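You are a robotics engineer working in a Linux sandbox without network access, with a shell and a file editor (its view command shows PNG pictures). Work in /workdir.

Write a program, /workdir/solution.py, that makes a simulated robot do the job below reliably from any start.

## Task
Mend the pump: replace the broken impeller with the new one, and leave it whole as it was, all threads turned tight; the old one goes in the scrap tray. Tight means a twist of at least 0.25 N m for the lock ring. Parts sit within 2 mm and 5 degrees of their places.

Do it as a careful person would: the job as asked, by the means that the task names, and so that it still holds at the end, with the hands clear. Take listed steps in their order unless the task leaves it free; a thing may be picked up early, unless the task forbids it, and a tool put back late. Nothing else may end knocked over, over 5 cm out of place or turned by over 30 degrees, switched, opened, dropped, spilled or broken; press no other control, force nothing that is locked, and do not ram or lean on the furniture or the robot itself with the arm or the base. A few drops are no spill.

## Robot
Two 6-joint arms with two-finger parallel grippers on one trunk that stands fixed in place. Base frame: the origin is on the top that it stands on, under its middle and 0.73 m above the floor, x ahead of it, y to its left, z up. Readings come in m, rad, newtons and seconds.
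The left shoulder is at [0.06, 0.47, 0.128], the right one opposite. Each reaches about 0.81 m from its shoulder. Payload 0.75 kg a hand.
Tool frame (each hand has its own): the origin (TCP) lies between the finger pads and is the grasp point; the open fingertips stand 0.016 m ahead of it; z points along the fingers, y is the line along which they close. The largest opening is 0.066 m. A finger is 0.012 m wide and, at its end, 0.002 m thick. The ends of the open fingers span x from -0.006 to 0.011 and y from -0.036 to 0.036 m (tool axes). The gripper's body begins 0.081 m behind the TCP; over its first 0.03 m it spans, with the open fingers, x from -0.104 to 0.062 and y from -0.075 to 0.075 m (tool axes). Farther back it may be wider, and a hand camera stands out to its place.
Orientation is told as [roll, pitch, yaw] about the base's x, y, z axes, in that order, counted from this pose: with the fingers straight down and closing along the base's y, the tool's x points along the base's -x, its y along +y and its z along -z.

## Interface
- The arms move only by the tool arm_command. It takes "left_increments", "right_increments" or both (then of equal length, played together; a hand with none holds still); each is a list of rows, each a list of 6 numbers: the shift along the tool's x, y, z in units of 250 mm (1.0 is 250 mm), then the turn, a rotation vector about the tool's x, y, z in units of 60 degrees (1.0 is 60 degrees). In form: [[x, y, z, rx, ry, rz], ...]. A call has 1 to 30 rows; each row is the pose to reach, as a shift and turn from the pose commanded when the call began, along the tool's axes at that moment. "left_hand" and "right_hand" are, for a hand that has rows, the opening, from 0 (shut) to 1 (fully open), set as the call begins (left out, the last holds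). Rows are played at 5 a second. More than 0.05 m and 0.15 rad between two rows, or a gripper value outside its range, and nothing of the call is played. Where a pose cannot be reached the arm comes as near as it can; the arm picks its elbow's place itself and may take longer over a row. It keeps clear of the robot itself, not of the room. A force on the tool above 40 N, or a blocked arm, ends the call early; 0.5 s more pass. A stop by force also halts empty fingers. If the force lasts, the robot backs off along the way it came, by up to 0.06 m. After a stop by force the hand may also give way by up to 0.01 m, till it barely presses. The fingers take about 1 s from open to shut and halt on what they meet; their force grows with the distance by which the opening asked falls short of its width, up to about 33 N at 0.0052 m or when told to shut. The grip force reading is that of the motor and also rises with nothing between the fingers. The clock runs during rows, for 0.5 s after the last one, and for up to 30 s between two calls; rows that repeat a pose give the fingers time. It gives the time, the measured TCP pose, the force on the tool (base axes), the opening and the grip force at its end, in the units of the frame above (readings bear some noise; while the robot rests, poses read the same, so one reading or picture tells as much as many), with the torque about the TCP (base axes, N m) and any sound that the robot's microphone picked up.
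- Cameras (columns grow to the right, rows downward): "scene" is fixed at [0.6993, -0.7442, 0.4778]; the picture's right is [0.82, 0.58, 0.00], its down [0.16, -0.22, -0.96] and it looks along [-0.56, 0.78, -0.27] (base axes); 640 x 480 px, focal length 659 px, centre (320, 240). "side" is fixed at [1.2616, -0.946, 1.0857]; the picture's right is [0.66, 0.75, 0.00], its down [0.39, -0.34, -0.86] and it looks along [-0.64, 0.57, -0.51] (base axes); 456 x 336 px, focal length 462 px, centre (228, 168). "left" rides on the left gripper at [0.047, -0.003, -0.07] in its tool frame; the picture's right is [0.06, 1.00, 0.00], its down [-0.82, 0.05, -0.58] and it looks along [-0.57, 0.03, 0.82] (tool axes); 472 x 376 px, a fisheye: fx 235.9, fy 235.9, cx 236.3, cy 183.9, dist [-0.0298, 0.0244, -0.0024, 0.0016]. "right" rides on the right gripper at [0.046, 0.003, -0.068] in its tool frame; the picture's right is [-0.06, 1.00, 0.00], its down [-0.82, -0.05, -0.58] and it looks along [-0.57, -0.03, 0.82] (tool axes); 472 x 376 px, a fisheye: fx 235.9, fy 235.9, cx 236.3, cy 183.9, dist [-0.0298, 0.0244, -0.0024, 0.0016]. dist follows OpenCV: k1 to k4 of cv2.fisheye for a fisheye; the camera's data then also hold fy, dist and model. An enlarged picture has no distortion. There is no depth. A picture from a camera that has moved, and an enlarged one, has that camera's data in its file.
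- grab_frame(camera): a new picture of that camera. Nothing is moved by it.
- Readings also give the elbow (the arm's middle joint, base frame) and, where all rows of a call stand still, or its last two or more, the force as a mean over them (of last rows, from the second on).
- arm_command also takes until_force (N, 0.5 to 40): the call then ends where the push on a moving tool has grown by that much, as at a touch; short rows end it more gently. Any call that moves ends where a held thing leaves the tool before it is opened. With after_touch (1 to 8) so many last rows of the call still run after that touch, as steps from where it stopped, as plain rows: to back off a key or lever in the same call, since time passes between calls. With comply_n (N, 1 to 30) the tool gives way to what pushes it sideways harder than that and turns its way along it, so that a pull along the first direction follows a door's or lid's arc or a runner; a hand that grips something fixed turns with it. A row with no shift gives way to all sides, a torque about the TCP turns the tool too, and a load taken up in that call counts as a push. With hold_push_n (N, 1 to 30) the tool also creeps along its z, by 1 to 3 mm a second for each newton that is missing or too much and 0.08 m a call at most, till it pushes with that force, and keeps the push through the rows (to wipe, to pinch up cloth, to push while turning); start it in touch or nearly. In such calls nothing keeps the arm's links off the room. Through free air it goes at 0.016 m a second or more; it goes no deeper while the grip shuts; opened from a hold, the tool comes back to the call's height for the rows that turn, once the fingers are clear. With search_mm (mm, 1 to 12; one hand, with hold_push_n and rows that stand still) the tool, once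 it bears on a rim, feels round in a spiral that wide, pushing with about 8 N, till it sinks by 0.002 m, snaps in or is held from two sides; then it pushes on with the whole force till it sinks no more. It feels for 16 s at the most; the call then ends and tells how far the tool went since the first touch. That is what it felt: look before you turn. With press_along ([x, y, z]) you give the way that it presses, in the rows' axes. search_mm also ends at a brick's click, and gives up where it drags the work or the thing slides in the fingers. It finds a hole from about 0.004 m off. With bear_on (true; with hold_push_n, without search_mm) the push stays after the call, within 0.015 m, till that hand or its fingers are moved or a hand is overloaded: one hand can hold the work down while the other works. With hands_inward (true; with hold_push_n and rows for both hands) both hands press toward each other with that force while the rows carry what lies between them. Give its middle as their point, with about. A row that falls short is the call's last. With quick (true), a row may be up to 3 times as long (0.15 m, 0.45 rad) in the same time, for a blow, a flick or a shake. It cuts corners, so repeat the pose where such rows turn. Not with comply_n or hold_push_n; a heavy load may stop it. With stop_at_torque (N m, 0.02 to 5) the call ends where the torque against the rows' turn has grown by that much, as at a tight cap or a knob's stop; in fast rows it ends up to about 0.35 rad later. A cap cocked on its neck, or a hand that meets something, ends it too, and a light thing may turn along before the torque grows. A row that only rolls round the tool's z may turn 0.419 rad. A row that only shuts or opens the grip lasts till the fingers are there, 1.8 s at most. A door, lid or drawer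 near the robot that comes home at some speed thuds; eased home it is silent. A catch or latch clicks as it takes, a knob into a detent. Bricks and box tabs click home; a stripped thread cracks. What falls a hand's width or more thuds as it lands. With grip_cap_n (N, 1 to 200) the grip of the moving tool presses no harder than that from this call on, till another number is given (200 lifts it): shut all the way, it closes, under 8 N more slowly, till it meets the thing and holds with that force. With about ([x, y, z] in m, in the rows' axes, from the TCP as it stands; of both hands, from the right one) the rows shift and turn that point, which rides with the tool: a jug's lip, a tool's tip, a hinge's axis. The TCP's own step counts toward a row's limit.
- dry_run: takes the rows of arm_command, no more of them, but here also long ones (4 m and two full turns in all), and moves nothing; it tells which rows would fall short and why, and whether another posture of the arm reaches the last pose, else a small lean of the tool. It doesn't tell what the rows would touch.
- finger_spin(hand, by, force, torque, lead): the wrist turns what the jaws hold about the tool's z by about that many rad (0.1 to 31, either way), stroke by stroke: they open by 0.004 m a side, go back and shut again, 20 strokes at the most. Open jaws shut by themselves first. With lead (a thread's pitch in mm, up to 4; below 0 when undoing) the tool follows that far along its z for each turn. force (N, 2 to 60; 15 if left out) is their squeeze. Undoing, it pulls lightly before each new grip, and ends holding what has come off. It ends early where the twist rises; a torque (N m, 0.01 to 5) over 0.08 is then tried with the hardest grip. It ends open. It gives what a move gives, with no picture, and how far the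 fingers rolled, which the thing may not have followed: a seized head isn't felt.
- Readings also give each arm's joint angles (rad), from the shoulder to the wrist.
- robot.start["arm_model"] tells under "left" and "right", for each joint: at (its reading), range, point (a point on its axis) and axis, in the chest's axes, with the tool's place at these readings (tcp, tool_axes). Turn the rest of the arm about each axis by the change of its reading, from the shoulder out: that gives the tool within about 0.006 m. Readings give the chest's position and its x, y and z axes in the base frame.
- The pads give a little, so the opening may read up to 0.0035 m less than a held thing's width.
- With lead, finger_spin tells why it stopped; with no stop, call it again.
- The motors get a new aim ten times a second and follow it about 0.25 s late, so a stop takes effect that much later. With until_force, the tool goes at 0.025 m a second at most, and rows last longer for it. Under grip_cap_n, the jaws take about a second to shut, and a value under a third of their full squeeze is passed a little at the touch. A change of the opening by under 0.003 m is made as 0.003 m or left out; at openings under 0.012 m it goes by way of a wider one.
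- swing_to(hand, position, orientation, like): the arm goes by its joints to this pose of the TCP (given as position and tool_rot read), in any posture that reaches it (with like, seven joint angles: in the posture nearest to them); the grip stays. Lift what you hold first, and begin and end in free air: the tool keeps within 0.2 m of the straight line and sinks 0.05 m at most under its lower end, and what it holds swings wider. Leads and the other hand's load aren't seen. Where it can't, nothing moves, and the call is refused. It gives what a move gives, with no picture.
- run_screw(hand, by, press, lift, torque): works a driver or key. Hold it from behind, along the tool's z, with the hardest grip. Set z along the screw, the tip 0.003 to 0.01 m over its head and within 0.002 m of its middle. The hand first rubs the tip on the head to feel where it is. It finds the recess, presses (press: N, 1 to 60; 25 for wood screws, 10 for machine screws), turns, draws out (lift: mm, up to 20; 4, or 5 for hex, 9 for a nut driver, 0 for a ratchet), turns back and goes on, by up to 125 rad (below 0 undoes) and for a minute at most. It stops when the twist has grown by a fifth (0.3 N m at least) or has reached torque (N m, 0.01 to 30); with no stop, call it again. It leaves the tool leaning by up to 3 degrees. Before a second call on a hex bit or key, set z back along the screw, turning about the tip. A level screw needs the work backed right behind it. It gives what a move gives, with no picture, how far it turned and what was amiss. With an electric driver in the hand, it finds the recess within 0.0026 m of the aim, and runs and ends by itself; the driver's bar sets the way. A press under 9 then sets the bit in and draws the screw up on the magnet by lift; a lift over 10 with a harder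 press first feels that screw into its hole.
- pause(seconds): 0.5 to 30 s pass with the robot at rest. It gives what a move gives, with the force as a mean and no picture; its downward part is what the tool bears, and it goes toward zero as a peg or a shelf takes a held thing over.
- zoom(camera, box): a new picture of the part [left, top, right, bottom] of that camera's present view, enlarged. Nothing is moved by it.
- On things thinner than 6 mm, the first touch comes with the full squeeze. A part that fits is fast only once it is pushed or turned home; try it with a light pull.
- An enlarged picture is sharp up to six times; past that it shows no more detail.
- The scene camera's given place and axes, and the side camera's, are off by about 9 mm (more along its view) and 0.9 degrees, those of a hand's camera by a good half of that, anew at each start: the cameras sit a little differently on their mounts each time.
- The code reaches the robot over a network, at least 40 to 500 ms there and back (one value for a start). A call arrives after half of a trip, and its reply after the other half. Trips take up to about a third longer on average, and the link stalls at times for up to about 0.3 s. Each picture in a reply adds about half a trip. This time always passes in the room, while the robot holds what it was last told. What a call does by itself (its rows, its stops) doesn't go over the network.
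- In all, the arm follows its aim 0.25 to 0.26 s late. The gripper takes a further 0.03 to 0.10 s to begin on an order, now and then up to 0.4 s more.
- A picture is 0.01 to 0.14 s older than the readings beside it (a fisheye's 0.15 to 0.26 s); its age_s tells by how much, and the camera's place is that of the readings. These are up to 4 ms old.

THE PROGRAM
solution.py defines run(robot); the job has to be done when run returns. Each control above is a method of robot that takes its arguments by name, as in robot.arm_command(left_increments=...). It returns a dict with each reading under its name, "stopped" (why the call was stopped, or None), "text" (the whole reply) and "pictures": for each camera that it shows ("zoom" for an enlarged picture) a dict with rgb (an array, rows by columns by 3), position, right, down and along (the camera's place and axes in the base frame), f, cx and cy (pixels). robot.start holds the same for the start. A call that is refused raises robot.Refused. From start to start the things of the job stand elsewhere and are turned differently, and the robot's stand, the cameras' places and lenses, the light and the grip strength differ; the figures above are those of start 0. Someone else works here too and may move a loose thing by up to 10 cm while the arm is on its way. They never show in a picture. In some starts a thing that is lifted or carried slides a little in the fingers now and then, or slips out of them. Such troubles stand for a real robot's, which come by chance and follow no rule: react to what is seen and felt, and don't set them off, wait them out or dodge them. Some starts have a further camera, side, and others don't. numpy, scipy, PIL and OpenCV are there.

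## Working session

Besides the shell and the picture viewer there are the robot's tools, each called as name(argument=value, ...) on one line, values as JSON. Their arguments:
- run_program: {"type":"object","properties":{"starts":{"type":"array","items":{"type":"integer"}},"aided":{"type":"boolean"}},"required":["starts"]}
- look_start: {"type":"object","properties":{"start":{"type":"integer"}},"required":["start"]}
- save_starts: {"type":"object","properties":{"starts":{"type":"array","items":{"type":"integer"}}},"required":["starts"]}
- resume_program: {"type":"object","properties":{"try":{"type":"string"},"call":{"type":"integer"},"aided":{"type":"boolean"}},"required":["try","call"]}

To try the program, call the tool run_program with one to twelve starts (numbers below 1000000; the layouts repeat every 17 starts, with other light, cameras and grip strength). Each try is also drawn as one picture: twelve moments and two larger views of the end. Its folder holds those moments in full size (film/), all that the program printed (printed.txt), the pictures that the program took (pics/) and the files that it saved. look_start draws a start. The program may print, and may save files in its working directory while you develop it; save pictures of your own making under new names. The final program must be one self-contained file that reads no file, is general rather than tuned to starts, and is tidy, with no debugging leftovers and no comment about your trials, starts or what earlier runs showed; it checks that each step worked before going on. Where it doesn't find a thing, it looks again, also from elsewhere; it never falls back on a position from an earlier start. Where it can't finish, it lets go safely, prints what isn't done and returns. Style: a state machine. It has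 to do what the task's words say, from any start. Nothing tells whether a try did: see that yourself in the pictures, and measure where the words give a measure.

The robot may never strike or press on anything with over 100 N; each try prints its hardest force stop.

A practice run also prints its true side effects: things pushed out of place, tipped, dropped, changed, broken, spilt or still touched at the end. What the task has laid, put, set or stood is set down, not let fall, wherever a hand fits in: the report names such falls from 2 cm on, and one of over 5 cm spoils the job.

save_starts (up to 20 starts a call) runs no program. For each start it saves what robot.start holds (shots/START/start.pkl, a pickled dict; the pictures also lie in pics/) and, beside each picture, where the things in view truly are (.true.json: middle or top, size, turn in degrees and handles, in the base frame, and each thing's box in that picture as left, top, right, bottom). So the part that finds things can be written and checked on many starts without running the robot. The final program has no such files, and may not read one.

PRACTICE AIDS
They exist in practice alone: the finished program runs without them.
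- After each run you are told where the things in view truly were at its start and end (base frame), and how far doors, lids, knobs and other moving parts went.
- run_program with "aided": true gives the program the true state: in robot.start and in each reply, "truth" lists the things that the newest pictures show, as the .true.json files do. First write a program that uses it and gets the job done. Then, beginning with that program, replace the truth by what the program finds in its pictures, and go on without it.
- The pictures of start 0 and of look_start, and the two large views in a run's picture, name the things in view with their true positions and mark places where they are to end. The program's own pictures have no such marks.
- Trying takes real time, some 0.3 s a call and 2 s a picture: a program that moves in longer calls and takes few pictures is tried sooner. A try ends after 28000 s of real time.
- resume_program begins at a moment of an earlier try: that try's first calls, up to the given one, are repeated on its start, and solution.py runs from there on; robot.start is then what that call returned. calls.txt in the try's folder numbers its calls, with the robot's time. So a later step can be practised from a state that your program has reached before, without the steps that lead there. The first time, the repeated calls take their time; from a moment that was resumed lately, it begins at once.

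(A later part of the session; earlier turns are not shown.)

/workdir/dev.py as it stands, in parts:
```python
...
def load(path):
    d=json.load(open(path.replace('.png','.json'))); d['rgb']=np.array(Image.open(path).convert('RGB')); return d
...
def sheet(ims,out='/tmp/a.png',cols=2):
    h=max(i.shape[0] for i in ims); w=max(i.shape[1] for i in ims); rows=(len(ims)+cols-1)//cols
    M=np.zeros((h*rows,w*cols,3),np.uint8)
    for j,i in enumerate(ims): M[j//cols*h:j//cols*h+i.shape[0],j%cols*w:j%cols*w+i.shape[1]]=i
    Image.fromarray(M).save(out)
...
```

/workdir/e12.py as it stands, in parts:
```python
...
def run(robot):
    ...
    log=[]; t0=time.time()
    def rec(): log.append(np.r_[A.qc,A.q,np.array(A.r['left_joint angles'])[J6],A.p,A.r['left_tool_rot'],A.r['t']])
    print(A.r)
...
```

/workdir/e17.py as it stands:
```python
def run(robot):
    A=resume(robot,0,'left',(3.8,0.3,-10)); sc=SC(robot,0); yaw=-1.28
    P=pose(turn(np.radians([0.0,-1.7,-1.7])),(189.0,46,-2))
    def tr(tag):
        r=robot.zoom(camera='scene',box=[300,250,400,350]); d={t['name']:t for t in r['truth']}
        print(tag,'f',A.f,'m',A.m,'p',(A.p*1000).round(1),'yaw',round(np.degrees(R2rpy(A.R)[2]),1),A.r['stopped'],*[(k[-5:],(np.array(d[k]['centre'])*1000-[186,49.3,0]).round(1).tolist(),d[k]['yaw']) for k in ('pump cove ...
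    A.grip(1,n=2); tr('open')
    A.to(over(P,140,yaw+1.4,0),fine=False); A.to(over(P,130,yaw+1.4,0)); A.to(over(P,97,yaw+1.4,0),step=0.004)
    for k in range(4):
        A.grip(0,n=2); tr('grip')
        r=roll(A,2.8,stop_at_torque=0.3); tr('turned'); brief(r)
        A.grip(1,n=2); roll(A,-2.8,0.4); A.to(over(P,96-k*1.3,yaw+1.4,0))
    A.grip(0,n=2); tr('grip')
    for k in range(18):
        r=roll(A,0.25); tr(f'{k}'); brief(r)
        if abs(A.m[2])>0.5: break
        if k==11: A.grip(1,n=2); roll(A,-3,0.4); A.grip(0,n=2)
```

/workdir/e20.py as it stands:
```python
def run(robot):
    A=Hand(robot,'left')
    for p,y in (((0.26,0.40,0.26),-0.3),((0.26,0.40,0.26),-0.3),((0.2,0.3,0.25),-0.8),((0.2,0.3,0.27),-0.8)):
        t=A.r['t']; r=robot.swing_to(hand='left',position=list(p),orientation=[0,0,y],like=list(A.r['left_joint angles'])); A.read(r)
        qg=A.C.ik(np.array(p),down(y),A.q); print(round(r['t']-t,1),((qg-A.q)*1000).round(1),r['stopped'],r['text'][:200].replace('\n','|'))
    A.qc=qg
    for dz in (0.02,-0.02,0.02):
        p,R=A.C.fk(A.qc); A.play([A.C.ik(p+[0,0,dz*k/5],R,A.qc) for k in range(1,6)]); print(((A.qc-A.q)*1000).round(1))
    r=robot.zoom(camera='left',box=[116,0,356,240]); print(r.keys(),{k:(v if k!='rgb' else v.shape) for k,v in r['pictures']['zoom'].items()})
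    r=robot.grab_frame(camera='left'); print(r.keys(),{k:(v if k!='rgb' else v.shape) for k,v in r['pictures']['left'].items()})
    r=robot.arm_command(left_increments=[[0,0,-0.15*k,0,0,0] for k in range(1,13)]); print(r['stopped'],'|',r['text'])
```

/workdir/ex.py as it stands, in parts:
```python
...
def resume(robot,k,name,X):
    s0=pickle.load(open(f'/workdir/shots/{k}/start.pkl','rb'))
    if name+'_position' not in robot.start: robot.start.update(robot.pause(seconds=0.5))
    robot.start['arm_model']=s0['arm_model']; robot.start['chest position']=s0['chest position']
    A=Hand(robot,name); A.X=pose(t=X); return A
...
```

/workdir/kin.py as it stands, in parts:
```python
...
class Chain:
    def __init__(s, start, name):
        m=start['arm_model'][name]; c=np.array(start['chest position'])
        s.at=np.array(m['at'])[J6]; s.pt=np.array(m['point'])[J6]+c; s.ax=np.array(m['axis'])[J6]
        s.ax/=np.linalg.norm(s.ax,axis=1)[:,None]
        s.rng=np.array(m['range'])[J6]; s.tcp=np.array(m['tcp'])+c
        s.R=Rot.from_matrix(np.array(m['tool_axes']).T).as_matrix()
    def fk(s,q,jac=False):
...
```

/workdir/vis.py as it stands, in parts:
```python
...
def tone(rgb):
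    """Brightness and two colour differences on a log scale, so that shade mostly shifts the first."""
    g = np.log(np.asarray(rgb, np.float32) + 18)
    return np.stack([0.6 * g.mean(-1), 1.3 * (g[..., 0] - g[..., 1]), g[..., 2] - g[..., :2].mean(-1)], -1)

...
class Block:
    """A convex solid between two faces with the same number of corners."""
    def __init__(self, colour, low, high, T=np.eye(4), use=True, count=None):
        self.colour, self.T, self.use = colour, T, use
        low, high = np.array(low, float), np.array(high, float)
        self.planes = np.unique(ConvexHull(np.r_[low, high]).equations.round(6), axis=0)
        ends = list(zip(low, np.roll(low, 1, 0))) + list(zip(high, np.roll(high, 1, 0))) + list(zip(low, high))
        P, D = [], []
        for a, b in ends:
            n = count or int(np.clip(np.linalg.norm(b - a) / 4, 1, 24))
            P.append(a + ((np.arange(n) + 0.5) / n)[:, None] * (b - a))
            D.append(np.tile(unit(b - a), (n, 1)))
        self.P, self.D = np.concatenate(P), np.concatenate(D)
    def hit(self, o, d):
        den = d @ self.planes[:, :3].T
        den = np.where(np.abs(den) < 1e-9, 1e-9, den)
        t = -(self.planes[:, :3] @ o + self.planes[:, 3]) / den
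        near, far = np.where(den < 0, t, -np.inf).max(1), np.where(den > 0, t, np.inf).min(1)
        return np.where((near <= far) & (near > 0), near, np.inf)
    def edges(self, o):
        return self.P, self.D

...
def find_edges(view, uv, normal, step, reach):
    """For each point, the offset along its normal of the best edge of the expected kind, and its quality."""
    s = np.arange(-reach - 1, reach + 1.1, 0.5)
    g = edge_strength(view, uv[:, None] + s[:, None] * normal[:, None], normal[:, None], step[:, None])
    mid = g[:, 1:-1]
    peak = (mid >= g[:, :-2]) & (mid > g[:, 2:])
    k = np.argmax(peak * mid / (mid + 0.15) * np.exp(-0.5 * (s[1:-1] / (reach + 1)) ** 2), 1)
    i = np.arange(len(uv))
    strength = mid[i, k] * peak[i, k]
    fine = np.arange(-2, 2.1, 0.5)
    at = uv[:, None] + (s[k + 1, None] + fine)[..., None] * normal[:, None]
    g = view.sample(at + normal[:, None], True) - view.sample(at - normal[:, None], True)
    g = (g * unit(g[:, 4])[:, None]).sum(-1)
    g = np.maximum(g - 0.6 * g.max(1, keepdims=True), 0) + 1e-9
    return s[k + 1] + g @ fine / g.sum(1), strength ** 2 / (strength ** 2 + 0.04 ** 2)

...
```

```bash
mkdir -p /workdir/src && cd /workdir/src && cat > 1_vision.py <<'E'
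"""Replaces the impeller of a drain pump.

Things are found by colour in the hand cameras and then measured by fitting their outlines to the edges in
enlarged pictures. A state machine (class Job) opens the pump, swaps the impeller and closes the pump again.
Lengths are in mm, angles in rad, and poses are 4 x 4 matrices.
"""
import copy

import cv2
import numpy as np
from scipy.optimize import least_squares
from scipy.spatial import ConvexHull
from scipy.spatial.transform import Rotation


class Trouble(Exception):
    """A step did not come out as it should."""


# ---------------------------------------------------------------- geometry

def pose(turn=(0, 0, 0), place=(0, 0, 0)):
    """The pose with this rotation vector and this origin."""
    T = np.eye(4)
    T[:3, :3], T[:3, 3] = cv2.Rodrigues(np.array(turn, float))[0], place
    return T


def shift(x=0.0, y=0.0, z=0.0):
    return pose(place=(x, y, z))


def spin(angle):
    return pose((0, 0, angle))


def pitch(angle):
    return pose((0, angle, 0))


def inv(T):
    out = np.eye(4)
    out[:3, :3], out[:3, 3] = T[:3, :3].T, -T[:3, :3].T @ T[:3, 3]
    return out


def apply(T, points):
    return np.asarray(points, float) @ T[:3, :3].T + T[:3, 3]


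def twist(T):
    """The origin and the rotation vector of a pose, as six numbers."""
    return np.r_[T[:3, 3], Rotation.from_matrix(T[:3, :3]).as_rotvec()]


def unit(v):
    return v / np.maximum(np.linalg.norm(v, axis=-1, keepdims=True), 1e-12)


def heading(T):
    """The yaw of a pose, told by its y axis."""
    return np.arctan2(-T[0, 1], T[1, 1])


def tilt(T):
    return np.arccos(np.clip(T[2, 2], -1, 1))


def wrap(angle):
    return (angle + np.pi) % (2 * np.pi) - np.pi


DOWN = pitch(np.pi)


# ---------------------------------------------------------------- solids

class Tube:
    """A cylinder or tube round the z axis of its frame. One that is not `traced` only hides and colours."""

    def __init__(self, colour, radius, low, high, bore=0.0, T=np.eye(4), traced=True):
        self.colour, self.radius, self.low, self.high, self.bore = colour, radius, low, high, bore
        self.T, self.traced = T, traced

    def hit(self, eye, rays):
        best = np.full(len(rays), np.inf)
        with np.errstate(all='ignore'):
            for z in (self.low, self.high):
                t = (z - eye[2]) / rays[:, 2]
                r = np.hypot(eye[0] + t * rays[:, 0], eye[1] + t * rays[:, 1])
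                best = np.where((t > 0) & (r <= self.radius) & (r >= self.bore) & (t < best), t, best)
            a, b = (rays[:, :2] ** 2).sum(1), rays[:, :2] @ eye[:2]
            for r, sign in ((self.radius, -1), (self.bore, 1)):
                if r > 0:
                    t = (-b + sign * np.sqrt(b * b - a * (eye[:2] @ eye[:2] - r * r))) / a
                    z = eye[2] + t * rays[:, 2]
                    best = np.where((t > 0) & (z >= self.low) & (z <= self.high) & (t < best), t, best)
        return best

    def edges(self, eye):
        a = (np.arange(56) + 0.5) * 2 * np.pi / 56
        radial = np.c_[np.cos(a), np.sin(a), 0 * a]
        points = [radial * r + [0, 0, z] for r in (self.radius, self.bore) if r > 0 for z in (self.low, self.high)]
        ways = [np.cross([0, 0, 1], radial)] * len(points)
        if self.high - self.low > 5:
            half = np.arccos(self.radius / max(np.hypot(eye[0], eye[1]), self.radius))
            z = self.low + (np.arange(8) + 0.5) / 8 * (self.high - self.low)
            for b in np.arctan2(eye[1], eye[0]) + np.array([-half, half]):
                points.append(np.c_[0 * z + self.radius * np.cos(b), 0 * z + self.radius * np.sin(b), z])
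                ways.append(np.tile([0.0, 0.0, 1.0], (len(z), 1)))
        return np.concatenate(points), np.concatenate(ways)


class Block:
    """A convex solid between two faces with the same number of corners."""

    def __init__(self, colour, low, high, traced=True, spacing=4.0):
        self.colour, self.T, self.traced = colour, np.eye(4), traced
        low, high = np.array(low, float), np.array(high, float)
        self.planes = np.unique(ConvexHull(np.r_[low, high]).equations.round(6), axis=0)
        points, ways = [], []
        for a, b in [*zip(low, np.roll(low, 1, 0)), *zip(high, np.roll(high, 1, 0)), *zip(low, high)]:
            n = int(np.clip(np.linalg.norm(b - a) / spacing, 1, 24))
            points.append(a + ((np.arange(n) + 0.5) / n)[:, None] * (b - a))
            ways.append(np.tile(unit(b - a), (n, 1)))
        self.points, self.ways = np.concatenate(points), np.concatenate(ways)

    def hit(self, eye, rays):
        slope = rays @ self.planes[:, :3].T
        slope = np.where(np.abs(slope) < 1e-9, 1e-9, slope)
        t = -(self.planes[:, :3] @ eye + self.planes[:, 3]) / slope
        near, far = np.where(slope < 0, t, -np.inf).max(1), np.where(slope > 0, t, np.inf).min(1)
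        return np.where((near <= far) & (near > 0), near, np.inf)

    def edges(self, eye):
        return self.points, self.ways


def box(colour, x, y, z, **options):
    face = [(x[0], y[0]), (x[1], y[0]), (x[1], y[1]), (x[0], y[1])]
    return Block(colour, [(*p, z[0]) for p in face], [(*p, z[1]) for p in face], **options)


def moved(solids, T):
    copies = [copy.copy(solid) for solid in solids]
    for solid in copies:
        solid.T = T @ solid.T
    return copies


def raised(solids, z):
    return moved(solids, shift(z=z))


# ---------------------------------------------------------------- pictures

BENCH = (92, 128, 108)
CELL = 2.0
GRID = np.stack(np.meshgrid(np.arange(-100, 480, CELL), np.arange(-500, 500, CELL), indexing='ij'), -1)


def tone(rgb):
    """Brightness and two colour differences on a log scale, so that shade mostly shifts the first."""
    g = np.log(np.asarray(rgb, np.float32) + 18)
    return np.stack([0.6 * g.mean(-1), 1.3 * (g[..., 0] - g[..., 1]), g[..., 2] - g[..., :2].mean(-1)], -1)


def camera_pose(picture):
    axes = np.array([picture['right'], picture['down'], picture['along']], float).T
    return pose(Rotation.from_matrix(axes).as_rotvec(), np.array(picture['position']) * 1000)


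def fisheye(picture, points):
    """The pixels of points that are given in the frame of a fisheye camera."""
    angle = np.arccos(np.clip(unit(points)[..., 2:], -1, 1))
    bent = angle * (1 + sum(k * angle ** (2 * n + 2) for n, k in enumerate(picture['dist'])))
    return unit(points[..., :2]) * bent * [picture['f'], picture['fy']] + [picture['cx'] - 0.5, picture['cy'] - 0.5]


class Wide:
    """A fisheye picture, to find things by their colour."""

    def __init__(self, picture, T):
        self.picture, self.T = picture, T
        self.tone = tone(cv2.GaussianBlur(picture['rgb'].astype(np.float32), (0, 0), 1.0))
        bench = self.tone[(self.tone[..., 1] < -0.2) & (np.abs(self.tone[..., 2]) < 0.25)]
        if len(bench) > 2000:
            self.tone[..., 1:] += tone(BENCH)[1:] - np.median(bench[:, 1:], 0)

    def from_above(self, mask, height):
        """A mask of the picture laid on the bench's grid, for things at this height."""
        points = np.dstack([GRID, np.full(GRID.shape[:2], height)])
        uv = fisheye(self.picture, apply(inv(self.T), points)).astype(np.float32)
        steep = unit(points - self.T[:3, 3])[..., 2] < -0.5
        return cv2.remap(mask.astype(np.float32), uv[..., 0], uv[..., 1], cv2.INTER_LINEAR) * steep

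    def bare_bench(self):
        light, red, blue = np.moveaxis(self.tone - tone(BENCH), -1, 0)
        return self.from_above((light > -0.6) & (np.abs(red) < 0.2) & (np.abs(blue) < 0.22), 0) > 0.5

    def patches(self, colour, radius, height):
        """The places that show a patch of this colour and size, best first."""
        difference = self.tone - tone(colour)
        leeway = np.clip(0.55 * np.linalg.norm((tone(colour) - tone(BENCH))[1:]), 0.2, 0.45)
        mask = self.from_above((np.linalg.norm(difference[..., 1:], axis=-1) < leeway) & (difference[..., 0] > -0.6),
                               height)
        score = cv2.GaussianBlur(mask, (0, 0), 0.6 * radius / CELL) - cv2.GaussianBlur(mask, (0, 0), 1.5 * radius / CELL)
        peaks = (score == cv2.dilate(score, np.ones((int(radius), int(radius))))) & (score > 0.12)
        return GRID[peaks][np.argsort(-score[peaks])]


class View:
    """An enlarged picture, to measure things by their outlines."""

    def __init__(self, picture, T):
        self.T, self.f, self.centre = T, float(picture['f']), np.array([picture['cx'], picture['cy']]) - 0.5
        self.size = np.array(picture['rgb'].shape[1::-1])
        self.rgb = cv2.GaussianBlur(picture['rgb'].astype(np.float32), (0, 0), 0.9)
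        self.tone = tone(self.rgb)

    def project(self, points):
        V = apply(inv(self.T), points)
        return self.centre + self.f * V[..., :2] / np.maximum(V[..., 2:], 1e-3)

    def rays(self, uv):
        V = np.concatenate([(uv - self.centre) / self.f, np.ones(uv.shape[:-1] + (1,))], -1)
        return unit(V) @ self.T[:3, :3].T


def sample(image, uv):
    at = np.asarray(uv, np.float32)
    return cv2.remap(image, at[..., 0], at[..., 1], cv2.INTER_LINEAR, borderMode=cv2.BORDER_REPLICATE)


def cast(solids, eye, rays):
    """The distance and tone of the first solid on each ray; the bench's tone where there is none."""
    depth, colour = np.full(len(rays), np.inf), np.tile(np.array(BENCH, float), (len(rays), 1))
    for solid in solids:
        W = inv(solid.T)
        t = solid.hit(apply(W, eye), rays @ W[:3, :3].T)
        colour[t < depth] = solid.colour
        depth = np.minimum(depth, t)
    return depth, tone(colour)


def outline(view, solids, T, others):
    """The points of a model at which the picture should change colour, with the normal and the change there."""
    eye, placed = view.T[:3, 3], moved(solids, T)
    edges = [(s.T, *s.edges(apply(inv(s.T), eye))) for s in placed if s.traced]
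    points = np.concatenate([apply(S, p) for S, p, _ in edges])
    ways = np.concatenate([w @ S[:3, :3].T for S, _, w in edges])
    uv = view.project(points)
    normal = unit(view.project(points + 0.1 * ways) - uv)[:, ::-1] * [-1, 1]
    keep = np.flatnonzero(((uv > 3) & (uv < view.size - 4)).all(1) & ((points - eye) @ view.T[:3, 2] > 10))
    keep = keep[np.unique(np.c_[uv[keep] // 4, normal[keep].round()], axis=0, return_index=True)[1]]
    points, uv, normal = points[keep], uv[keep], normal[keep]
    depth, tones = cast(placed + others, eye, view.rays(np.concatenate([uv + k * normal for k in (0.2, -0.2, 2, -2)])))
    depth, tones = depth.reshape(4, len(uv)), tones.reshape(4, len(uv), 3)
    change, distance = tones[0] - tones[1], np.linalg.norm(points - eye, axis=1)
    visible = (depth[:2].min(0) > distance - 3.5) & (np.abs(depth[:2] - distance).min(0) < 5)
    clear = (np.linalg.norm(change, axis=1) > 0.12) & (np.abs(tones[2:] - tones[:2]).sum((0, 2)) < 0.01)
    return points[visible & clear], normal[visible & clear], unit(change[visible & clear])


def edge_strength(view, uv, normal, change):
    step = sample(view.tone, uv + 1.3 * normal[:, None]) - sample(view.tone, uv - 1.3 * normal[:, None])
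    along = (step * change[:, None]).sum(-1)
    return np.maximum(along, 0) * np.clip(along / (np.linalg.norm(step, axis=-1) + 1e-6), 0, 1)


def find_edges(view, uv, normal, change, reach):
    """For each point, the offset along its normal of the best edge of the expected kind, and its quality."""
    offsets = np.arange(-reach - 1, reach + 1.1, 0.5)
    strength = edge_strength(view, uv[:, None] + offsets[:, None] * normal[:, None], normal, change)
    peaks = strength[:, 1:-1] * (strength[:, 1:-1] >= strength[:, :-2]) * (strength[:, 1:-1] > strength[:, 2:])
    k = np.argmax(peaks / (peaks + 0.15) * np.exp(-0.5 * (offsets[1:-1] / (reach + 1)) ** 2), 1)
    best, fine = peaks[np.arange(len(uv)), k], np.arange(-2, 2.1, 0.5)
    at = uv[:, None] + (offsets[k + 1, None] + fine)[..., None] * normal[:, None]
    step = sample(view.rgb, at + normal[:, None]) - sample(view.rgb, at - normal[:, None])
    weight = (step * unit(step[:, 4])[:, None]).sum(-1)
    weight = np.maximum(weight - 0.6 * weight.max(1, keepdims=True), 0) + 1e-9
    return offsets[k + 1] + weight @ fine / weight.sum(1), best ** 2 / (best ** 2 + 0.04 ** 2)


def slide(view, solids, T, others, reach):
    """The pose moved across the picture, by up to `reach` mm, to where its outline fits best, and a score."""
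    points, normal, change = outline(view, solids, T, others)
    if len(points) < 10:
        return T, 0.0
    few = np.linspace(0, len(points) - 1, min(len(points), 160)).astype(int)
    middle, eye = points.mean(0), view.T[:3, 3]
    distance = np.linalg.norm(middle - eye)
    n = int(np.clip(reach * view.f / distance / 2, 2, 40))
    steps = np.stack(np.meshgrid(*[2.0 * np.arange(-n, n + 1)] * 2), -1).reshape(-1, 2)
    strength = edge_strength(view, view.project(points[few])[:, None] + steps, normal[few], change[few])
    score = cv2.GaussianBlur((strength / (strength + 0.06)).mean(0).reshape(2 * n + 1, -1), (0, 0), 0.8)
    way = view.rays(view.project(middle) + steps[np.argmax(score)])
    return shift(*(eye + way * distance - middle)) @ T, float(score.max())


def fit(view, solids, T, others, prior, spread, frame, reaches):
    """Moves a model till its outline lies on the picture's edges. It may plausibly lie `spread` (three lengths and
    three angles, along and about the axes of `frame`) from the prior pose. Gives the pose and the share found."""
    stiffness, share = 1 / np.array(spread, float) ** 2, 0.0
    for reach in reaches:
        points, normal, change = outline(view, solids, T, others)
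        if len(points) < 10:
            return T, 0.0
        uv, own = view.project(points), apply(inv(T), points)
        offset, quality = find_edges(view, uv, normal, change, reach)
        seen = uv + offset[:, None] * normal
        for scale in np.array([0.6, 0.4, 0.3, 0.3]) * reach:
            points = apply(T, own)
            V = apply(inv(view.T), points)
            miss = ((seen - view.project(points)) * normal).sum(1)
            pull = np.c_[normal, -(normal * V[:, :2]).sum(1) / V[:, 2]] * (view.f / V[:, 2:])
            pull = pull @ view.T[:3, :3].T @ frame[:3, :3]
            J = np.c_[pull, np.cross(apply(inv(frame), points), pull)]
            weight = 0.3 * quality / (1 + (miss / scale) ** 2) ** 2
            strayed = twist(inv(frame) @ T @ inv(prior) @ frame)
            x = np.linalg.solve(np.diag(stiffness) + J.T @ (weight[:, None] * J),
                                J.T @ (weight * miss) - stiffness * strayed)
            T = frame @ pose(x[3:], x[:3]) @ inv(frame) @ T
        share = float((quality * (np.abs(miss) < 1.3)).mean())
    return T, share


def measure(view, solids, prior, others, spread, frame=None, tries=5):
    """Like fit, started from the prior pose and from several near it; the best fit counts."""
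    frame = shift(*prior[:3, 3]) if frame is None else frame
    best = fit(view, solids, prior, others, prior, spread, frame, (8, 5, 3, 2))
    rng = np.random.default_rng(0)
    for k in range(tries):
        if best[1] > 0.88:
            break
        x = rng.normal(size=6) * spread * (0.7 if k else 0)
        guess = frame @ pose(x[3:], x[:3]) @ inv(frame) @ prior
        guess = slide(view, solids, guess, others, 2.5 * max(spread[:3]))[0]
        best = max(best, fit(view, solids, guess, others, prior, spread, frame, (12, 8, 5, 3, 2)), key=lambda f: f[1])
    return best
E
cat > 2_models.py <<'E'


# ---------------------------------------------------------------- the things of the job

GREY, STEEL, CREAM, WHITE = (112, 105, 102), (138, 132, 128), (220, 205, 180), (240, 238, 232)
BLACK, DARK, SHADE, HOLLOW = (55, 50, 50), (48, 44, 42), (50, 35, 25), (150, 135, 110)
COPPER, YELLOW, BROWN = (165, 75, 35), (235, 195, 70), (170, 110, 65)
RED, GREEN, BLUE = (205, 60, 45), (75, 165, 90), (95, 150, 225)

IMPELLER_SEAT, PLATE_SEAT, COVER_SEAT = 24.0, 70.0, 84.0    # heights of the parts' feet in the pump
RING_TIGHT, RING_LOOSE, THREAD_PITCH = 67.0, 74.0, 3.0
LYING = 1.26                                                # tilt of an impeller that lies on its magnet and disc
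PINCH = np.array([3.0, 0.0, 12.0])                          # where the pads meet a thing, in the tool frame


def fingers_model(width):
    solids = []
    for side in (1, -1):
        y = width / 2 - 0.2
        tip = np.array([(-2, y, 16), (8, y, 16), (8, y + 1.6, 16), (-2, y + 1.6, 16)]) * [1, side, 1]
        root = np.array([(-19, y + 5, -28), (17, y + 5, -28), (17, y + 21, -28), (-19, y + 21, -28)]) * [1, side, 1]
        solids += [Block(DARK, tip, root, spacing=2),
                   Block(DARK, root + [0, 0, 0.2], root * [1.6, 1, 1] + [0, 3 * side, -28], traced=False)]
    return solids


def body_model():
    spout = pose((-np.pi / 2, 0, 0), (0, 0, 59))
    solids = [box(GREY, (-55, 55), (-75, 75), (0, 6.5)), box(WHITE, (36.7, 50), (-3, 44), (6.5, 6.6)),
              box(STEEL, (-26.6, 26.6), (-72.8, -58), (8, 36)), box(STEEL, (-23, 23), (-58, 18), (8, 35), traced=False),
              Tube(CREAM, 25.8, 47.2, 66), Tube(CREAM, 25.8, 66, 75, 20.3), Tube(CREAM, 6.5, 10, 57, T=spout),
              Tube(HOLLOW, 20.2, 60, 66.2, traced=False)]
    for side in (np.array([1, 1]), np.array([-1, -1])):
        solids += [box(CREAM, side * (1.2, 40), (-57.3, -55.3), (6.5, 46.3)),
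                   box(CREAM, side * (1.2, 40), (-31.2, -29.2), (6.5, 46.3)),
                   box(COPPER, side * (2.2, 39.5), (-55.3, -31.2), (8, 45), traced=False),
                   box(YELLOW, side * (5.2, 36.5), (-45.5, -41), (45, 45.3))]
    return solids


def impeller_model(colour):
    return [Tube(BLACK, 9, 0, 27.5), Tube(colour, 18, 27.5, 29), Tube(colour, 5.9, 29, 63)]


def tray_model():
    solids = [box((160, 152, 148), (-78, 78), (-63, 63), (0, 4), traced=False)]
    for side in (np.array([1, 1]), np.array([-1, -1])):
        solids += [box(GREY, side * (77, 80), (-65, 65), (0, 35)), box(GREY, (-80, 80), side * (62, 65), (0, 35))]
    return solids


BODY = body_model()
PLATE = [Tube(STEEL, 19, 0, 5), Tube(STEEL, 25, 5, 8), Tube(RED, 25, 8, 14, 17), Tube(STEEL, 15.5, 8, 20, 7.3),
         Tube(SHADE, 7.2, 8, 10, traced=False)]
COVER = [Tube(CREAM, 24, 0, 6, traced=False), Tube(CREAM, 12, 6, 26.7), Tube(CREAM, 15.5, 26.7, 30),
         Tube(GREEN, 15.5, 30, 42), Tube(GREEN, 22, 42, 68)]
RING = [Tube(BLACK, 30, 0, 30, 19.8)]


class Thing:
    """Something on the bench. Its frame lies at its foot; T is where it was last seen."""

    def __init__(self, name, solids, hull, patch, stances=(np.eye(4),), enough=0.55):
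        self.name, self.solids, self.T = name, solids, None
        self.hull = hull            # (radius, height) of upright cylinders that enclose it
        self.patch = patch          # colour, radius and height of the patch by which it is found
        self.stances = stances      # the ways in which it may stand or lie round that patch
        self.enough = enough        # the share of its outline that proves it
        self.in_pump = False


class Part(Thing):
    """A thing that is carried."""

    def __init__(self, *args, tips, width, opening, seat, entry, carried=None, hang=0.0, **options):
        super().__init__(*args, **options)
        self.tips, self.width, self.opening = tips, width, opening    # height of the fingertips; grip; approach
        self.seat, self.entry = seat, entry                           # heights of its foot: home and at first touch
        self.carried, self.hang = carried or self.solids, hang        # its look in the hand; reach below its foot

    def grip(self, lean=0.0):
        """The pose of the hand on it, in its own frame."""
        return shift(z=self.tips + 16 - PINCH[2]) @ pitch(lean) @ DOWN @ shift(*-PINCH)


def impeller(name, colour):
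    lying = [spin(a) @ shift(z=17) @ pitch(LYING) @ shift(z=-36) for a in np.arange(16) * np.pi / 8]
    return Part(name, impeller_model(colour), [(18, 64)], (colour, 16, 35), [np.eye(4)] + lying,
                tips=50, width=10.5, opening=32, seat=IMPELLER_SEAT, entry=60)
E
cat > 3_arm.py <<'E'


# ---------------------------------------------------------------- arms

JOINTS = [0, 1, 3, 4, 5, 6]                                     # the readings that belong to moving joints
FRICTION = np.array([3.5, 11.0, 6.0, 3.0, 5.0, 4.0]) / 1000     # how far an aim must lead a joint to move it
STILL = np.array([0.8, 0.8, 1.2, 2.0, 2.0, 4.0]) / 1000         # joint errors that are not worth a move
FULL = 66.0                                                     # the largest opening


class Chain:
    """The kinematics of one arm."""

    def __init__(self, start, side):
        model, chest = start['arm_model'][side], np.array(start['chest position'])
        self.zero, self.limits = np.array(model['at'])[JOINTS], np.array(model['range'])[JOINTS]
        self.points, self.axes = (np.array(model['point'])[JOINTS] + chest) * 1000, unit(np.array(model['axis'])[JOINTS])
        self.tool = pose(Rotation.from_matrix(np.array(model['tool_axes']).T).as_rotvec(),
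                         (np.array(model['tcp']) + chest) * 1000)
        self.roll_sign = np.sign(self.axes[5] @ self.tool[:3, 2])

    def links(self, q):
        frames = [np.eye(4)]
        for point, axis, angle in zip(self.points, self.axes, q - self.zero):
            joint = pose(axis * angle)
            joint[:3, 3] = point - joint[:3, :3] @ point
            frames.append(frames[-1] @ joint)
        return np.array(frames)

    def forward(self, q):
        return self.links(q)[-1] @ self.tool

    def inverse(self, goal, q):
        """The joint angles near q that give this pose, or None."""
        q, weights = np.array(q, float), np.array([1e-3] * 3 + [1] * 3)
        for _ in range(40):
            links = self.links(q)
            T = links[-1] @ self.tool
            miss = np.r_[goal[:3, 3] - T[:3, 3], twist(goal @ inv(T))[3:]] * weights
            if np.abs(miss).max() < 1e-5:
                return q
            axes = np.einsum('nij,nj->ni', links[:6, :3, :3], self.axes)
            points = np.einsum('nij,nj->ni', links[:6, :3, :3], self.points) + links[:6, :3, 3]
            J = (np.c_[np.cross(axes, T[:3, 3] - points), axes] * weights).T
            step = np.linalg.solve(J.T @ J + 1e-6 * np.eye(6), J.T @ miss)
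            q += step * min(1.0, 0.4 / np.abs(step).max())
        return None


class Arm:
    """An arm with its gripper and camera. Poses are true ones, as far as its calibration goes."""

    def __init__(self, robot, side):
        self.robot, self.side, self.chain = robot, side, Chain(robot.start, side)
        self.shoulder = self.chain.points[0, :2]
        self.base, self.bias, self.calibrated = np.eye(4), np.zeros(6), False
        self.load, self.hold = None, None               # the part in the fingers and its pose in the tool frame
        self.read(robot.start)
        self.lens = robot.start['pictures'][side]
        self.told_mount = inv(self.chain.forward(self.q)) @ camera_pose(self.lens)
        self.mount = self.told_mount
        self.slack = np.c_[0 * FRICTION, FRICTION]      # aim minus angle of a moving joint: its middle and half width
        self.forget_aim()

    @property
    def T(self):
        return self.base @ self.chain.forward(self.q + self.bias)

    def read(self, reply):
        T = pose(Rotation.from_euler('xyz', reply[self.side + '_tool_rot']).as_rotvec(),
                 np.array(reply[self.side + '_position']) * 1000) @ DOWN
        self.q = np.array(reply[self.side + '_joint angles'])[JOINTS]
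        self.refine(T)
        self.width = reply[self.side + '_width'] * 1000
        self.torque = -np.array(reply[self.side + '_moment']) @ T[:3, 2]    # against a roll about the tool's z

    def refine(self, reading):
        """Takes the joint angles from a reading of the tool's pose, which is the finer one."""
        q = self.chain.inverse(reading, self.q)
        self.q = self.q if q is None else q

    def forget_aim(self):
        self.aim = self.q.copy()
        self.slack[:, 0] = 0
        self.doubt = np.array([np.diag([(1.5 * f) ** 2, (0.25 * f) ** 2]) for f in FRICTION])

    def azimuth(self, place):
        """The yaw that the hand has there with its wrist unturned."""
        return np.arctan2(place[1] - self.shoulder[1], place[0] - self.shoulder[0])

    def solve(self, goal):
        """The joint readings that give this pose in the arm's usual posture, or None if it is out of reach."""
        goal = inv(self.base) @ goal
        facing = self.azimuth(apply(goal, (0, 0, -200)))
        guess = np.array([-facing, 0.2, 1.5, 0.0, 1.4, wrap(heading(goal) - facing)])
        q = self.chain.inverse(goal, guess)
        if q is None:
            return None
        q -= self.bias
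        q[5] = wrap(q[5])
        inside = (q > self.chain.limits[:, 0] + 0.06) & (q < self.chain.limits[:, 1] - 0.06)
        return q if inside.all() and 0.35 < q[2] and q[4] > 0.2 else None

    def line(self, start, goal, fractions):
        """Poses along the straight way between two poses; the wrist rolls the way that its range allows."""
        ends = [self.solve(start), self.solve(goal)]
        if ends[1] is None:
            raise Trouble(f'a pose is out of reach of the {self.side} arm')
        rolls = [self.chain.roll_sign * (self.q if q is None else q)[5] for q in ends]
        first = start @ spin(-rolls[0])
        way = twist(inv(first) @ goal @ spin(-rolls[1]))
        return [first @ pose(way[3:] * s, way[:3] * s) @ spin(rolls[0] + (rolls[1] - rolls[0]) * s) for s in fractions]

    def play(self, aims, **options):
        """Plays joint aims as rows. Tells whether the call stopped for the torque."""
        while len(aims):
            count = max(1, min(30, int(np.cumprod(np.abs(np.array(aims) - self.aim).max(1) < 2.85).sum())))
            start = inv(self.chain.forward(self.aim))
            rows = [(twist(start @ self.chain.forward(q)) / np.repeat([250, np.pi / 3], 3)).tolist() for q in aims[:count]]
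            reply = self.robot.arm_command(**{self.side + '_increments': rows}, **options)
            self.read(reply)
            self.aim, aims = aims[count - 1], aims[count:]
            if reply['stopped'] and 'measured' in reply['stopped']:
                self.aim = self.q.copy()
            elif reply['stopped'] or 'short by' in reply['text']:
                self.forget_aim()
            if self.load and self.width < self.load.width - 5:
                lost, self.load = self.load, None
                lost.T = None
                raise Trouble(f'the {lost.name} slipped out of the fingers')
            if reply['stopped'] and 'stop_at_torque' in options and 'torque' in reply['stopped']:
                return True
            if reply['stopped'] or 'short by' in reply['text']:
                raise Trouble(f'the {self.side} arm was stopped: {reply["stopped"] or "it fell short"}')
        return False

    def go(self, goal, step=25.0, touching=False):
        """Moves straight to a pose, leading each joint by its slack. Moves in free air teach the slack."""
        start, before = self.T, self.q.copy()
        a, b = self.line(start, goal, (0, 0.01))
        way = 100 * twist(inv(a) @ b)
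        length = max(np.linalg.norm(way[:3]) / step, np.linalg.norm(way[3:]) / 0.1)
        count = int(np.ceil(length)) + (3 if length > 1 else 1)
        pace = np.minimum(np.minimum(np.arange(1, count + 1) / 2, np.arange(count, 0, -1) ** 1.5 / 7), 1)
        middle, half = self.slack.T
        angles, aim = before.copy(), np.clip(self.aim, before + middle - half, before + middle + half)
        q, sides, run, aims = before + self.bias, np.zeros(6), np.zeros(6), []
        for T in self.line(start, goal, np.cumsum(pace) / pace.sum()):
            q = self.chain.inverse(inv(self.base) @ T, q)
            if q is None:
                raise Trouble(f'a way is out of reach of the {self.side} arm')
            change = q - self.bias - angles
            moves = (np.abs(change) > STILL) | (change * sides > 0)
            run = np.where(moves, np.abs(change) + run * (np.sign(change) == sides), run)
            sides = np.where(moves, np.sign(change), sides)
            if not aims:
                aims.append(np.where(moves, angles + middle + sides * half, aim))
            angles = np.where(moves, q - self.bias, angles)
            aim = np.where(moves, angles + middle + sides * half, aim)
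            aims.append(aim)
        self.play(aims + [aim])
        if not touching:
            self.learn_slack(sides, run, self.q - before)

    def learn_slack(self, sides, run, travelled):
        """One step of a Kalman filter for each joint's slack, which drifts with the posture."""
        drift = 0.03 + np.abs(travelled[:5]).max()
        for j in range(6):
            self.doubt[j] += np.diag([0.008 ** 2, (0.4 * FRICTION[j]) ** 2]) * drift
            if run[j] > 2 * STILL[j]:
                h = np.array([1.0, sides[j]])
                gain = self.doubt[j] @ h / (h @ self.doubt[j] @ h + 0.0022 ** 2)
                self.slack[j] += gain * np.clip(self.aim[j] - self.q[j] - h @ self.slack[j], -0.03, 0.03)
                self.slack[j, 1] = np.clip(self.slack[j, 1], 0.3 * FRICTION[j], 2.2 * FRICTION[j])
                self.doubt[j] -= np.outer(gain, h @ self.doubt[j])

    def miss(self, goal, point=PINCH):
        """How far a point of the tool lies from where it would with the tool at the goal, in base axes."""
        return apply(self.T, point) - apply(goal, point)

    def settle(self, goal, point=PINCH, within=0.8, step=6.0):
        """Moves to a pose and corrects till a point of the tool is that near its place, seen from above."""
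        for k in range(6):
            self.go(goal, step)
            miss = self.miss(goal, point)
            if np.linalg.norm(miss * [1, 1, 0.4]) < within + 0.12 * k:
                return

    def press(self, depth):
        """Puts the aim deeper along the fingers."""
        start = self.chain.forward(self.aim)
        self.play([self.chain.inverse(start @ shift(z=depth * s), self.aim) for s in (0.5, 1)])

    def roll(self, angle, step, **options):
        """Rolls the wrist alone, clockwise as seen from behind the hand."""
        count = int(np.ceil(abs(angle) / step))
        return self.play([self.aim + np.eye(6)[5] * self.chain.roll_sign * angle * k / count
                          for k in range(1, count + 1)], **options)

    def set_fingers(self, width):
        self.load = None
        for _ in range(3):
            before = self.width
            self.play([self.aim] * 2, **{self.side + '_hand': width / FULL})
            if abs(self.width - width) < 2.5 or abs(self.width - before) < 0.5:
                return

    def picture_pose(self, picture):
        self.refine(camera_pose(picture) @ inv(self.told_mount))
        return self.T @ self.mount

    def look(self, point, half=120):
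        """An enlarged picture of the surroundings of a point."""
        size = np.array(self.lens['rgb'].shape[1::-1])
        u, v = np.clip(fisheye(self.lens, apply(inv(self.T @ self.mount), point)), half, size - half).astype(int).tolist()
        picture = self.robot.zoom(camera=self.side, box=[u - half, v - half, u + half, v + half])['pictures']['zoom']
        return View(picture, self.picture_pose(picture))

    def look_wide(self):
        picture = self.robot.grab_frame(camera=self.side)['pictures'][self.side]
        return Wide(picture, self.picture_pose(picture))

    def fingers(self):
        return moved(fingers_model(self.width), self.T)

    def spheres(self, width, load=None):
        """Balls (x, y, z, radius) in the tool frame that enclose the hand and what it holds."""
        balls = [(0, y, -80, 25) for y in (-55, -28, 0, 28, 55)] + [(0, 0, z, 42) for z in (-120, -160, -200)]
        balls += [(-45, 0, -105, 35), (-80, 0, -105, 35), (45, 0, -85, 28)]
        balls += [(x, side * (width / 2 + y), z, r) for side in (1, -1)
                  for x, y, z, r in ((3, 2, 9, 7), (1, 6, -6, 12), (0, 12, -28, 19), (0, 14, -52, 26))]
        if load:
            r = load.hull[0][0]
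            balls += [(*apply(self.hold, (0.6 * r * np.cos(a), 0.6 * r * np.sin(a), 0.3 * r - load.hang)), 0.45 * r)
                      for a in np.arange(6) * np.pi / 3]
        return np.array(balls)

    def align_camera(self):
        """Finds how the camera sits on the hand from where it shows the fingertips. Tells whether that worked."""
        view = self.look(apply(self.T, (3, 0, 12)), 110)
        seen, share = measure(view, fingers_model(self.width), self.T, [], (6, 6, 6, 0.01, 0.01, 0.01), self.T, 16)
        if share > 0.75:
            self.mount = inv(seen) @ self.T @ self.mount
        return share > 0.75

    def calibrate(self, sightings):
        """Fits the joints' offsets and the camera's seat so that all sightings (joint readings, pump in the tool
        frame) show one pump standing upright on the bench. Gives its pose and the usual error in mm."""
        def unpack(x):
            return (x[:6], shift(z=16) @ pose(x[6:9], x[9:12]) @ shift(z=-16), shift(*x[12:14]) @ spin(x[14]))

        def misses(x):
            bias, seat, pump = unpack(x)
            return np.array([twist(inv(pump @ shift(z=80)) @ self.chain.forward(q + bias) @ seat @ seen @ shift(z=80))
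                             for q, seen in sightings]) * [1, 1, 1, 80, 80, 80]

        first = self.chain.forward(sightings[0][0]) @ sightings[0][1]
        spread = np.repeat([0.05, 0.05, 0.01, 0.7], 3)
        x = least_squares(lambda x: np.r_[misses(x).ravel() / 0.7, x[:12] / spread],
                          np.r_[np.zeros(12), first[:2, 3], heading(first)], loss='soft_l1', f_scale=2.0,
                          x_scale=np.r_[spread, 10, 10, 0.05]).x
        self.bias, seat, pump = unpack(x)
        self.mount = seat @ self.mount
        return pump, float(np.median(np.linalg.norm(misses(x), axis=1)))
E
cd /workdir && cat src/1_vision.py src/2_models.py src/3_arm.py > lib.py && python3 - <<'E'
from lib import *
import pickle
np.set_printoptions(suppress=True,precision=2,linewidth=200)
s=pickle.load(open('shots/0/start.pkl','rb'))
class R: start=s
for side in ('left','right'):
    A=Arm(R,side); print(A.q,A.chain.roll_sign,A.solve(A.T),A.chain.limits.tolist())
    for p,y in (((185,50,140),-1.2),((185,50,140),1.4),((185,50,200),0),((185,50,240),0),((20,-200,100),1.5),((260,400,260),0),((260,-400,260),0)):
        print(p,y,A.solve(shift(*p)@spin(y)@DOWN))
E
```

```text
[ 0.51 -0.1   1.53  0.    1.72  0.51] -1.0 [ 0.51 -0.1   1.53  0.    1.72  0.51] [[-3.05433, 3.05433], [-1.81514, 1.22173], [0.03491, 3.10669], [-3.05433, 3.05433], [-1.8326, 2.19911], [-3.05433, 3.05433]]
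(185, 50, 140) -1.2 [1.28 0.29 1.47 0.   1.38 0.08]
(185, 50, 140) 1.4 [1.28 0.29 1.47 0.   1.37 2.68]
(185, 50, 200) 0 [1.28 0.27 1.3  0.   1.57 1.28]
(185, 50, 240) 0 [1.28 0.28 1.15 0.   1.71 1.28]
(20, -200, 100) 1.5 None
(260, 400, 260) 0 [ 0.34 -0.48  1.92  0.    1.7   0.34]
(260, -400, 260) 0 None
[ 0.   -0.33  1.58 -0.    1.9  -0.  ] 1.0 [ 0.   -0.33  1.58 -0.    1.9  -0.  ] [[-3.05433, 3.05433], [-1.81514, 1.22173], [0.03491, 3.10669], [-3.05433, 3.05433], [-1.8326, 2.19911], [-3.05433, 3.05433]]
(185, 50, 140) -1.2 [1.33 0.68 0.83 0.   1.62 2.53]
(185, 50, 140) 1.4 [ 1.34  0.68  0.83  0.    1.63 -0.07]
(185, 50, 200) 0 [1.33 0.77 0.47 0.   1.9  1.33]
(185, 50, 240) 0 None
(20, -200, 100) 1.5 None
(260, 400, 260) 0 None
(260, -400, 260) 0 [ 0.34 -0.48  1.92  0.    1.7   0.34]
```

```bash
cd /workdir && python3 - <<'E'
import pickle,glob,numpy as np
from dev import sheet
import cv2
for r in (13,14,16,17,18,19):
    f=f'runs/0{r}_start0/log.pkl'
    try: L=pickle.load(open(f,'rb'))
    except Exception as e: print(r,e); continue
    print(r,[(i,l['tool'][:3,3].round().astype(int).tolist(),round(l['w'])) for i,l in enumerate(L)])
E
```

```text
13 [(0, [289, 112, 86], 43), (1, [289, 112, 76], 43), (2, [289, 112, 68], 43), (3, [289, 112, 64], 43), (4, [290, 112, 62], 43), (5, [285, 113, 115], 66), (6, [286, 112, 162], 66), (7, [185, 44, 157], 66), (8, [186, 44, 123], 66), (9, [186, 44, 123], 66)]
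14 [(0, [186, 43, 123], 66), (1, [187, 44, 110], 66), (2, [186, 43, 100], 43), (3, [187, 42, 100], 30), (4, [187, 44, 102], 30), (5, [186, 45, 110], 30), (6, [185, 43, 124], 30), (7, [186, 44, 138], 30), (8, [184, 44, 169], 30), (9, [278, 23, 53], 43), (10, [185, 43, 129], 43), (11, [185, 43, 129], 43)]
16 [Errno 2] No such file or directory: 'runs/016_start0/log.pkl'
17 [(0, [187, 44, 110], 30), (1, [187, 42, 90], 30), (2, [187, 42, 90], 10), (3, [187, 44, 91], 10), (4, [187, 44, 107], 10), (5, [187, 42, 124], 10), (6, [186, 43, 138], 10), (7, [186, 44, 160], 10), (8, [157, 254, 166], 10), (9, [160, 256, 74], 10), (10, [159, 259, 160], 42), (11, [188, 43, 127], 42), (12, [188, 43, 127], 42), (13, [196, 8, 108], 42), (14, [196, 8, 108], 42)]
18 [(0, [168, -97, 154], 66), (1, [168, -97, 154], 66), (2, [173, -96, 120], 33), (3, [171, -94, 95], 33), (4, [173, -95, 72], 33), (5, [171, -93, 155], 10), (6, [188, 50, 152], 10), (7, [190, 49, 153], 10), (8, [190, 47, 135], 10), (9, [190, 47, 122], 10), (10, [190, 47, 115], 10), (11, [190, 48, 106], 10), (12, [191, 48, 98], 10), (13, [190, 47, 128], 26)]
19 [(0, [281, 19, 82], 42), (1, [280, 21, 47], 42), (2, [281, 18, 29], 42), (3, [272, 20, 113], 30), (4, [186, 43, 141], 30), (5, [188, 45, 127], 30), (6, [188, 43, 120], 30), (7, [189, 42, 111], 30), (8, [188, 44, 103], 30), (9, [184, 44, 141], 43), (10, [289, 109, 131], 66), (11, [291, 113, 98], 66), (12, [291, 113, 60], 66), (13, [287, 113, 189], 43), (14, [185, 42, 198], 43), (15, [191, 41, 178], 43), (16, [190, 34, 167], 43), (17, [190, 31, 158], 43), (18, [189, 28, 153], 43), (19, [190, 29, 148], 43), (20, [190, 30, 148], 66)]
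```

```bash
cd /workdir && python3 - <<'E'
import pickle,glob,numpy as np
from dev import sheet
import cv2
ims=[]
for r,ii in ((13,(7,)),(14,(1,7,10)),(17,(0,11)),(18,(8,13)),(19,(1,6,11,15))):
    L=pickle.load(open(f'runs/0{r}_start0/log.pkl','rb'))
    ims+=[cv2.resize(L[i]['pic']['rgb'],(400,400)) for i in ii]
sheet(ims,'/tmp/a.png',4)
E
```

```text
(no output)
```

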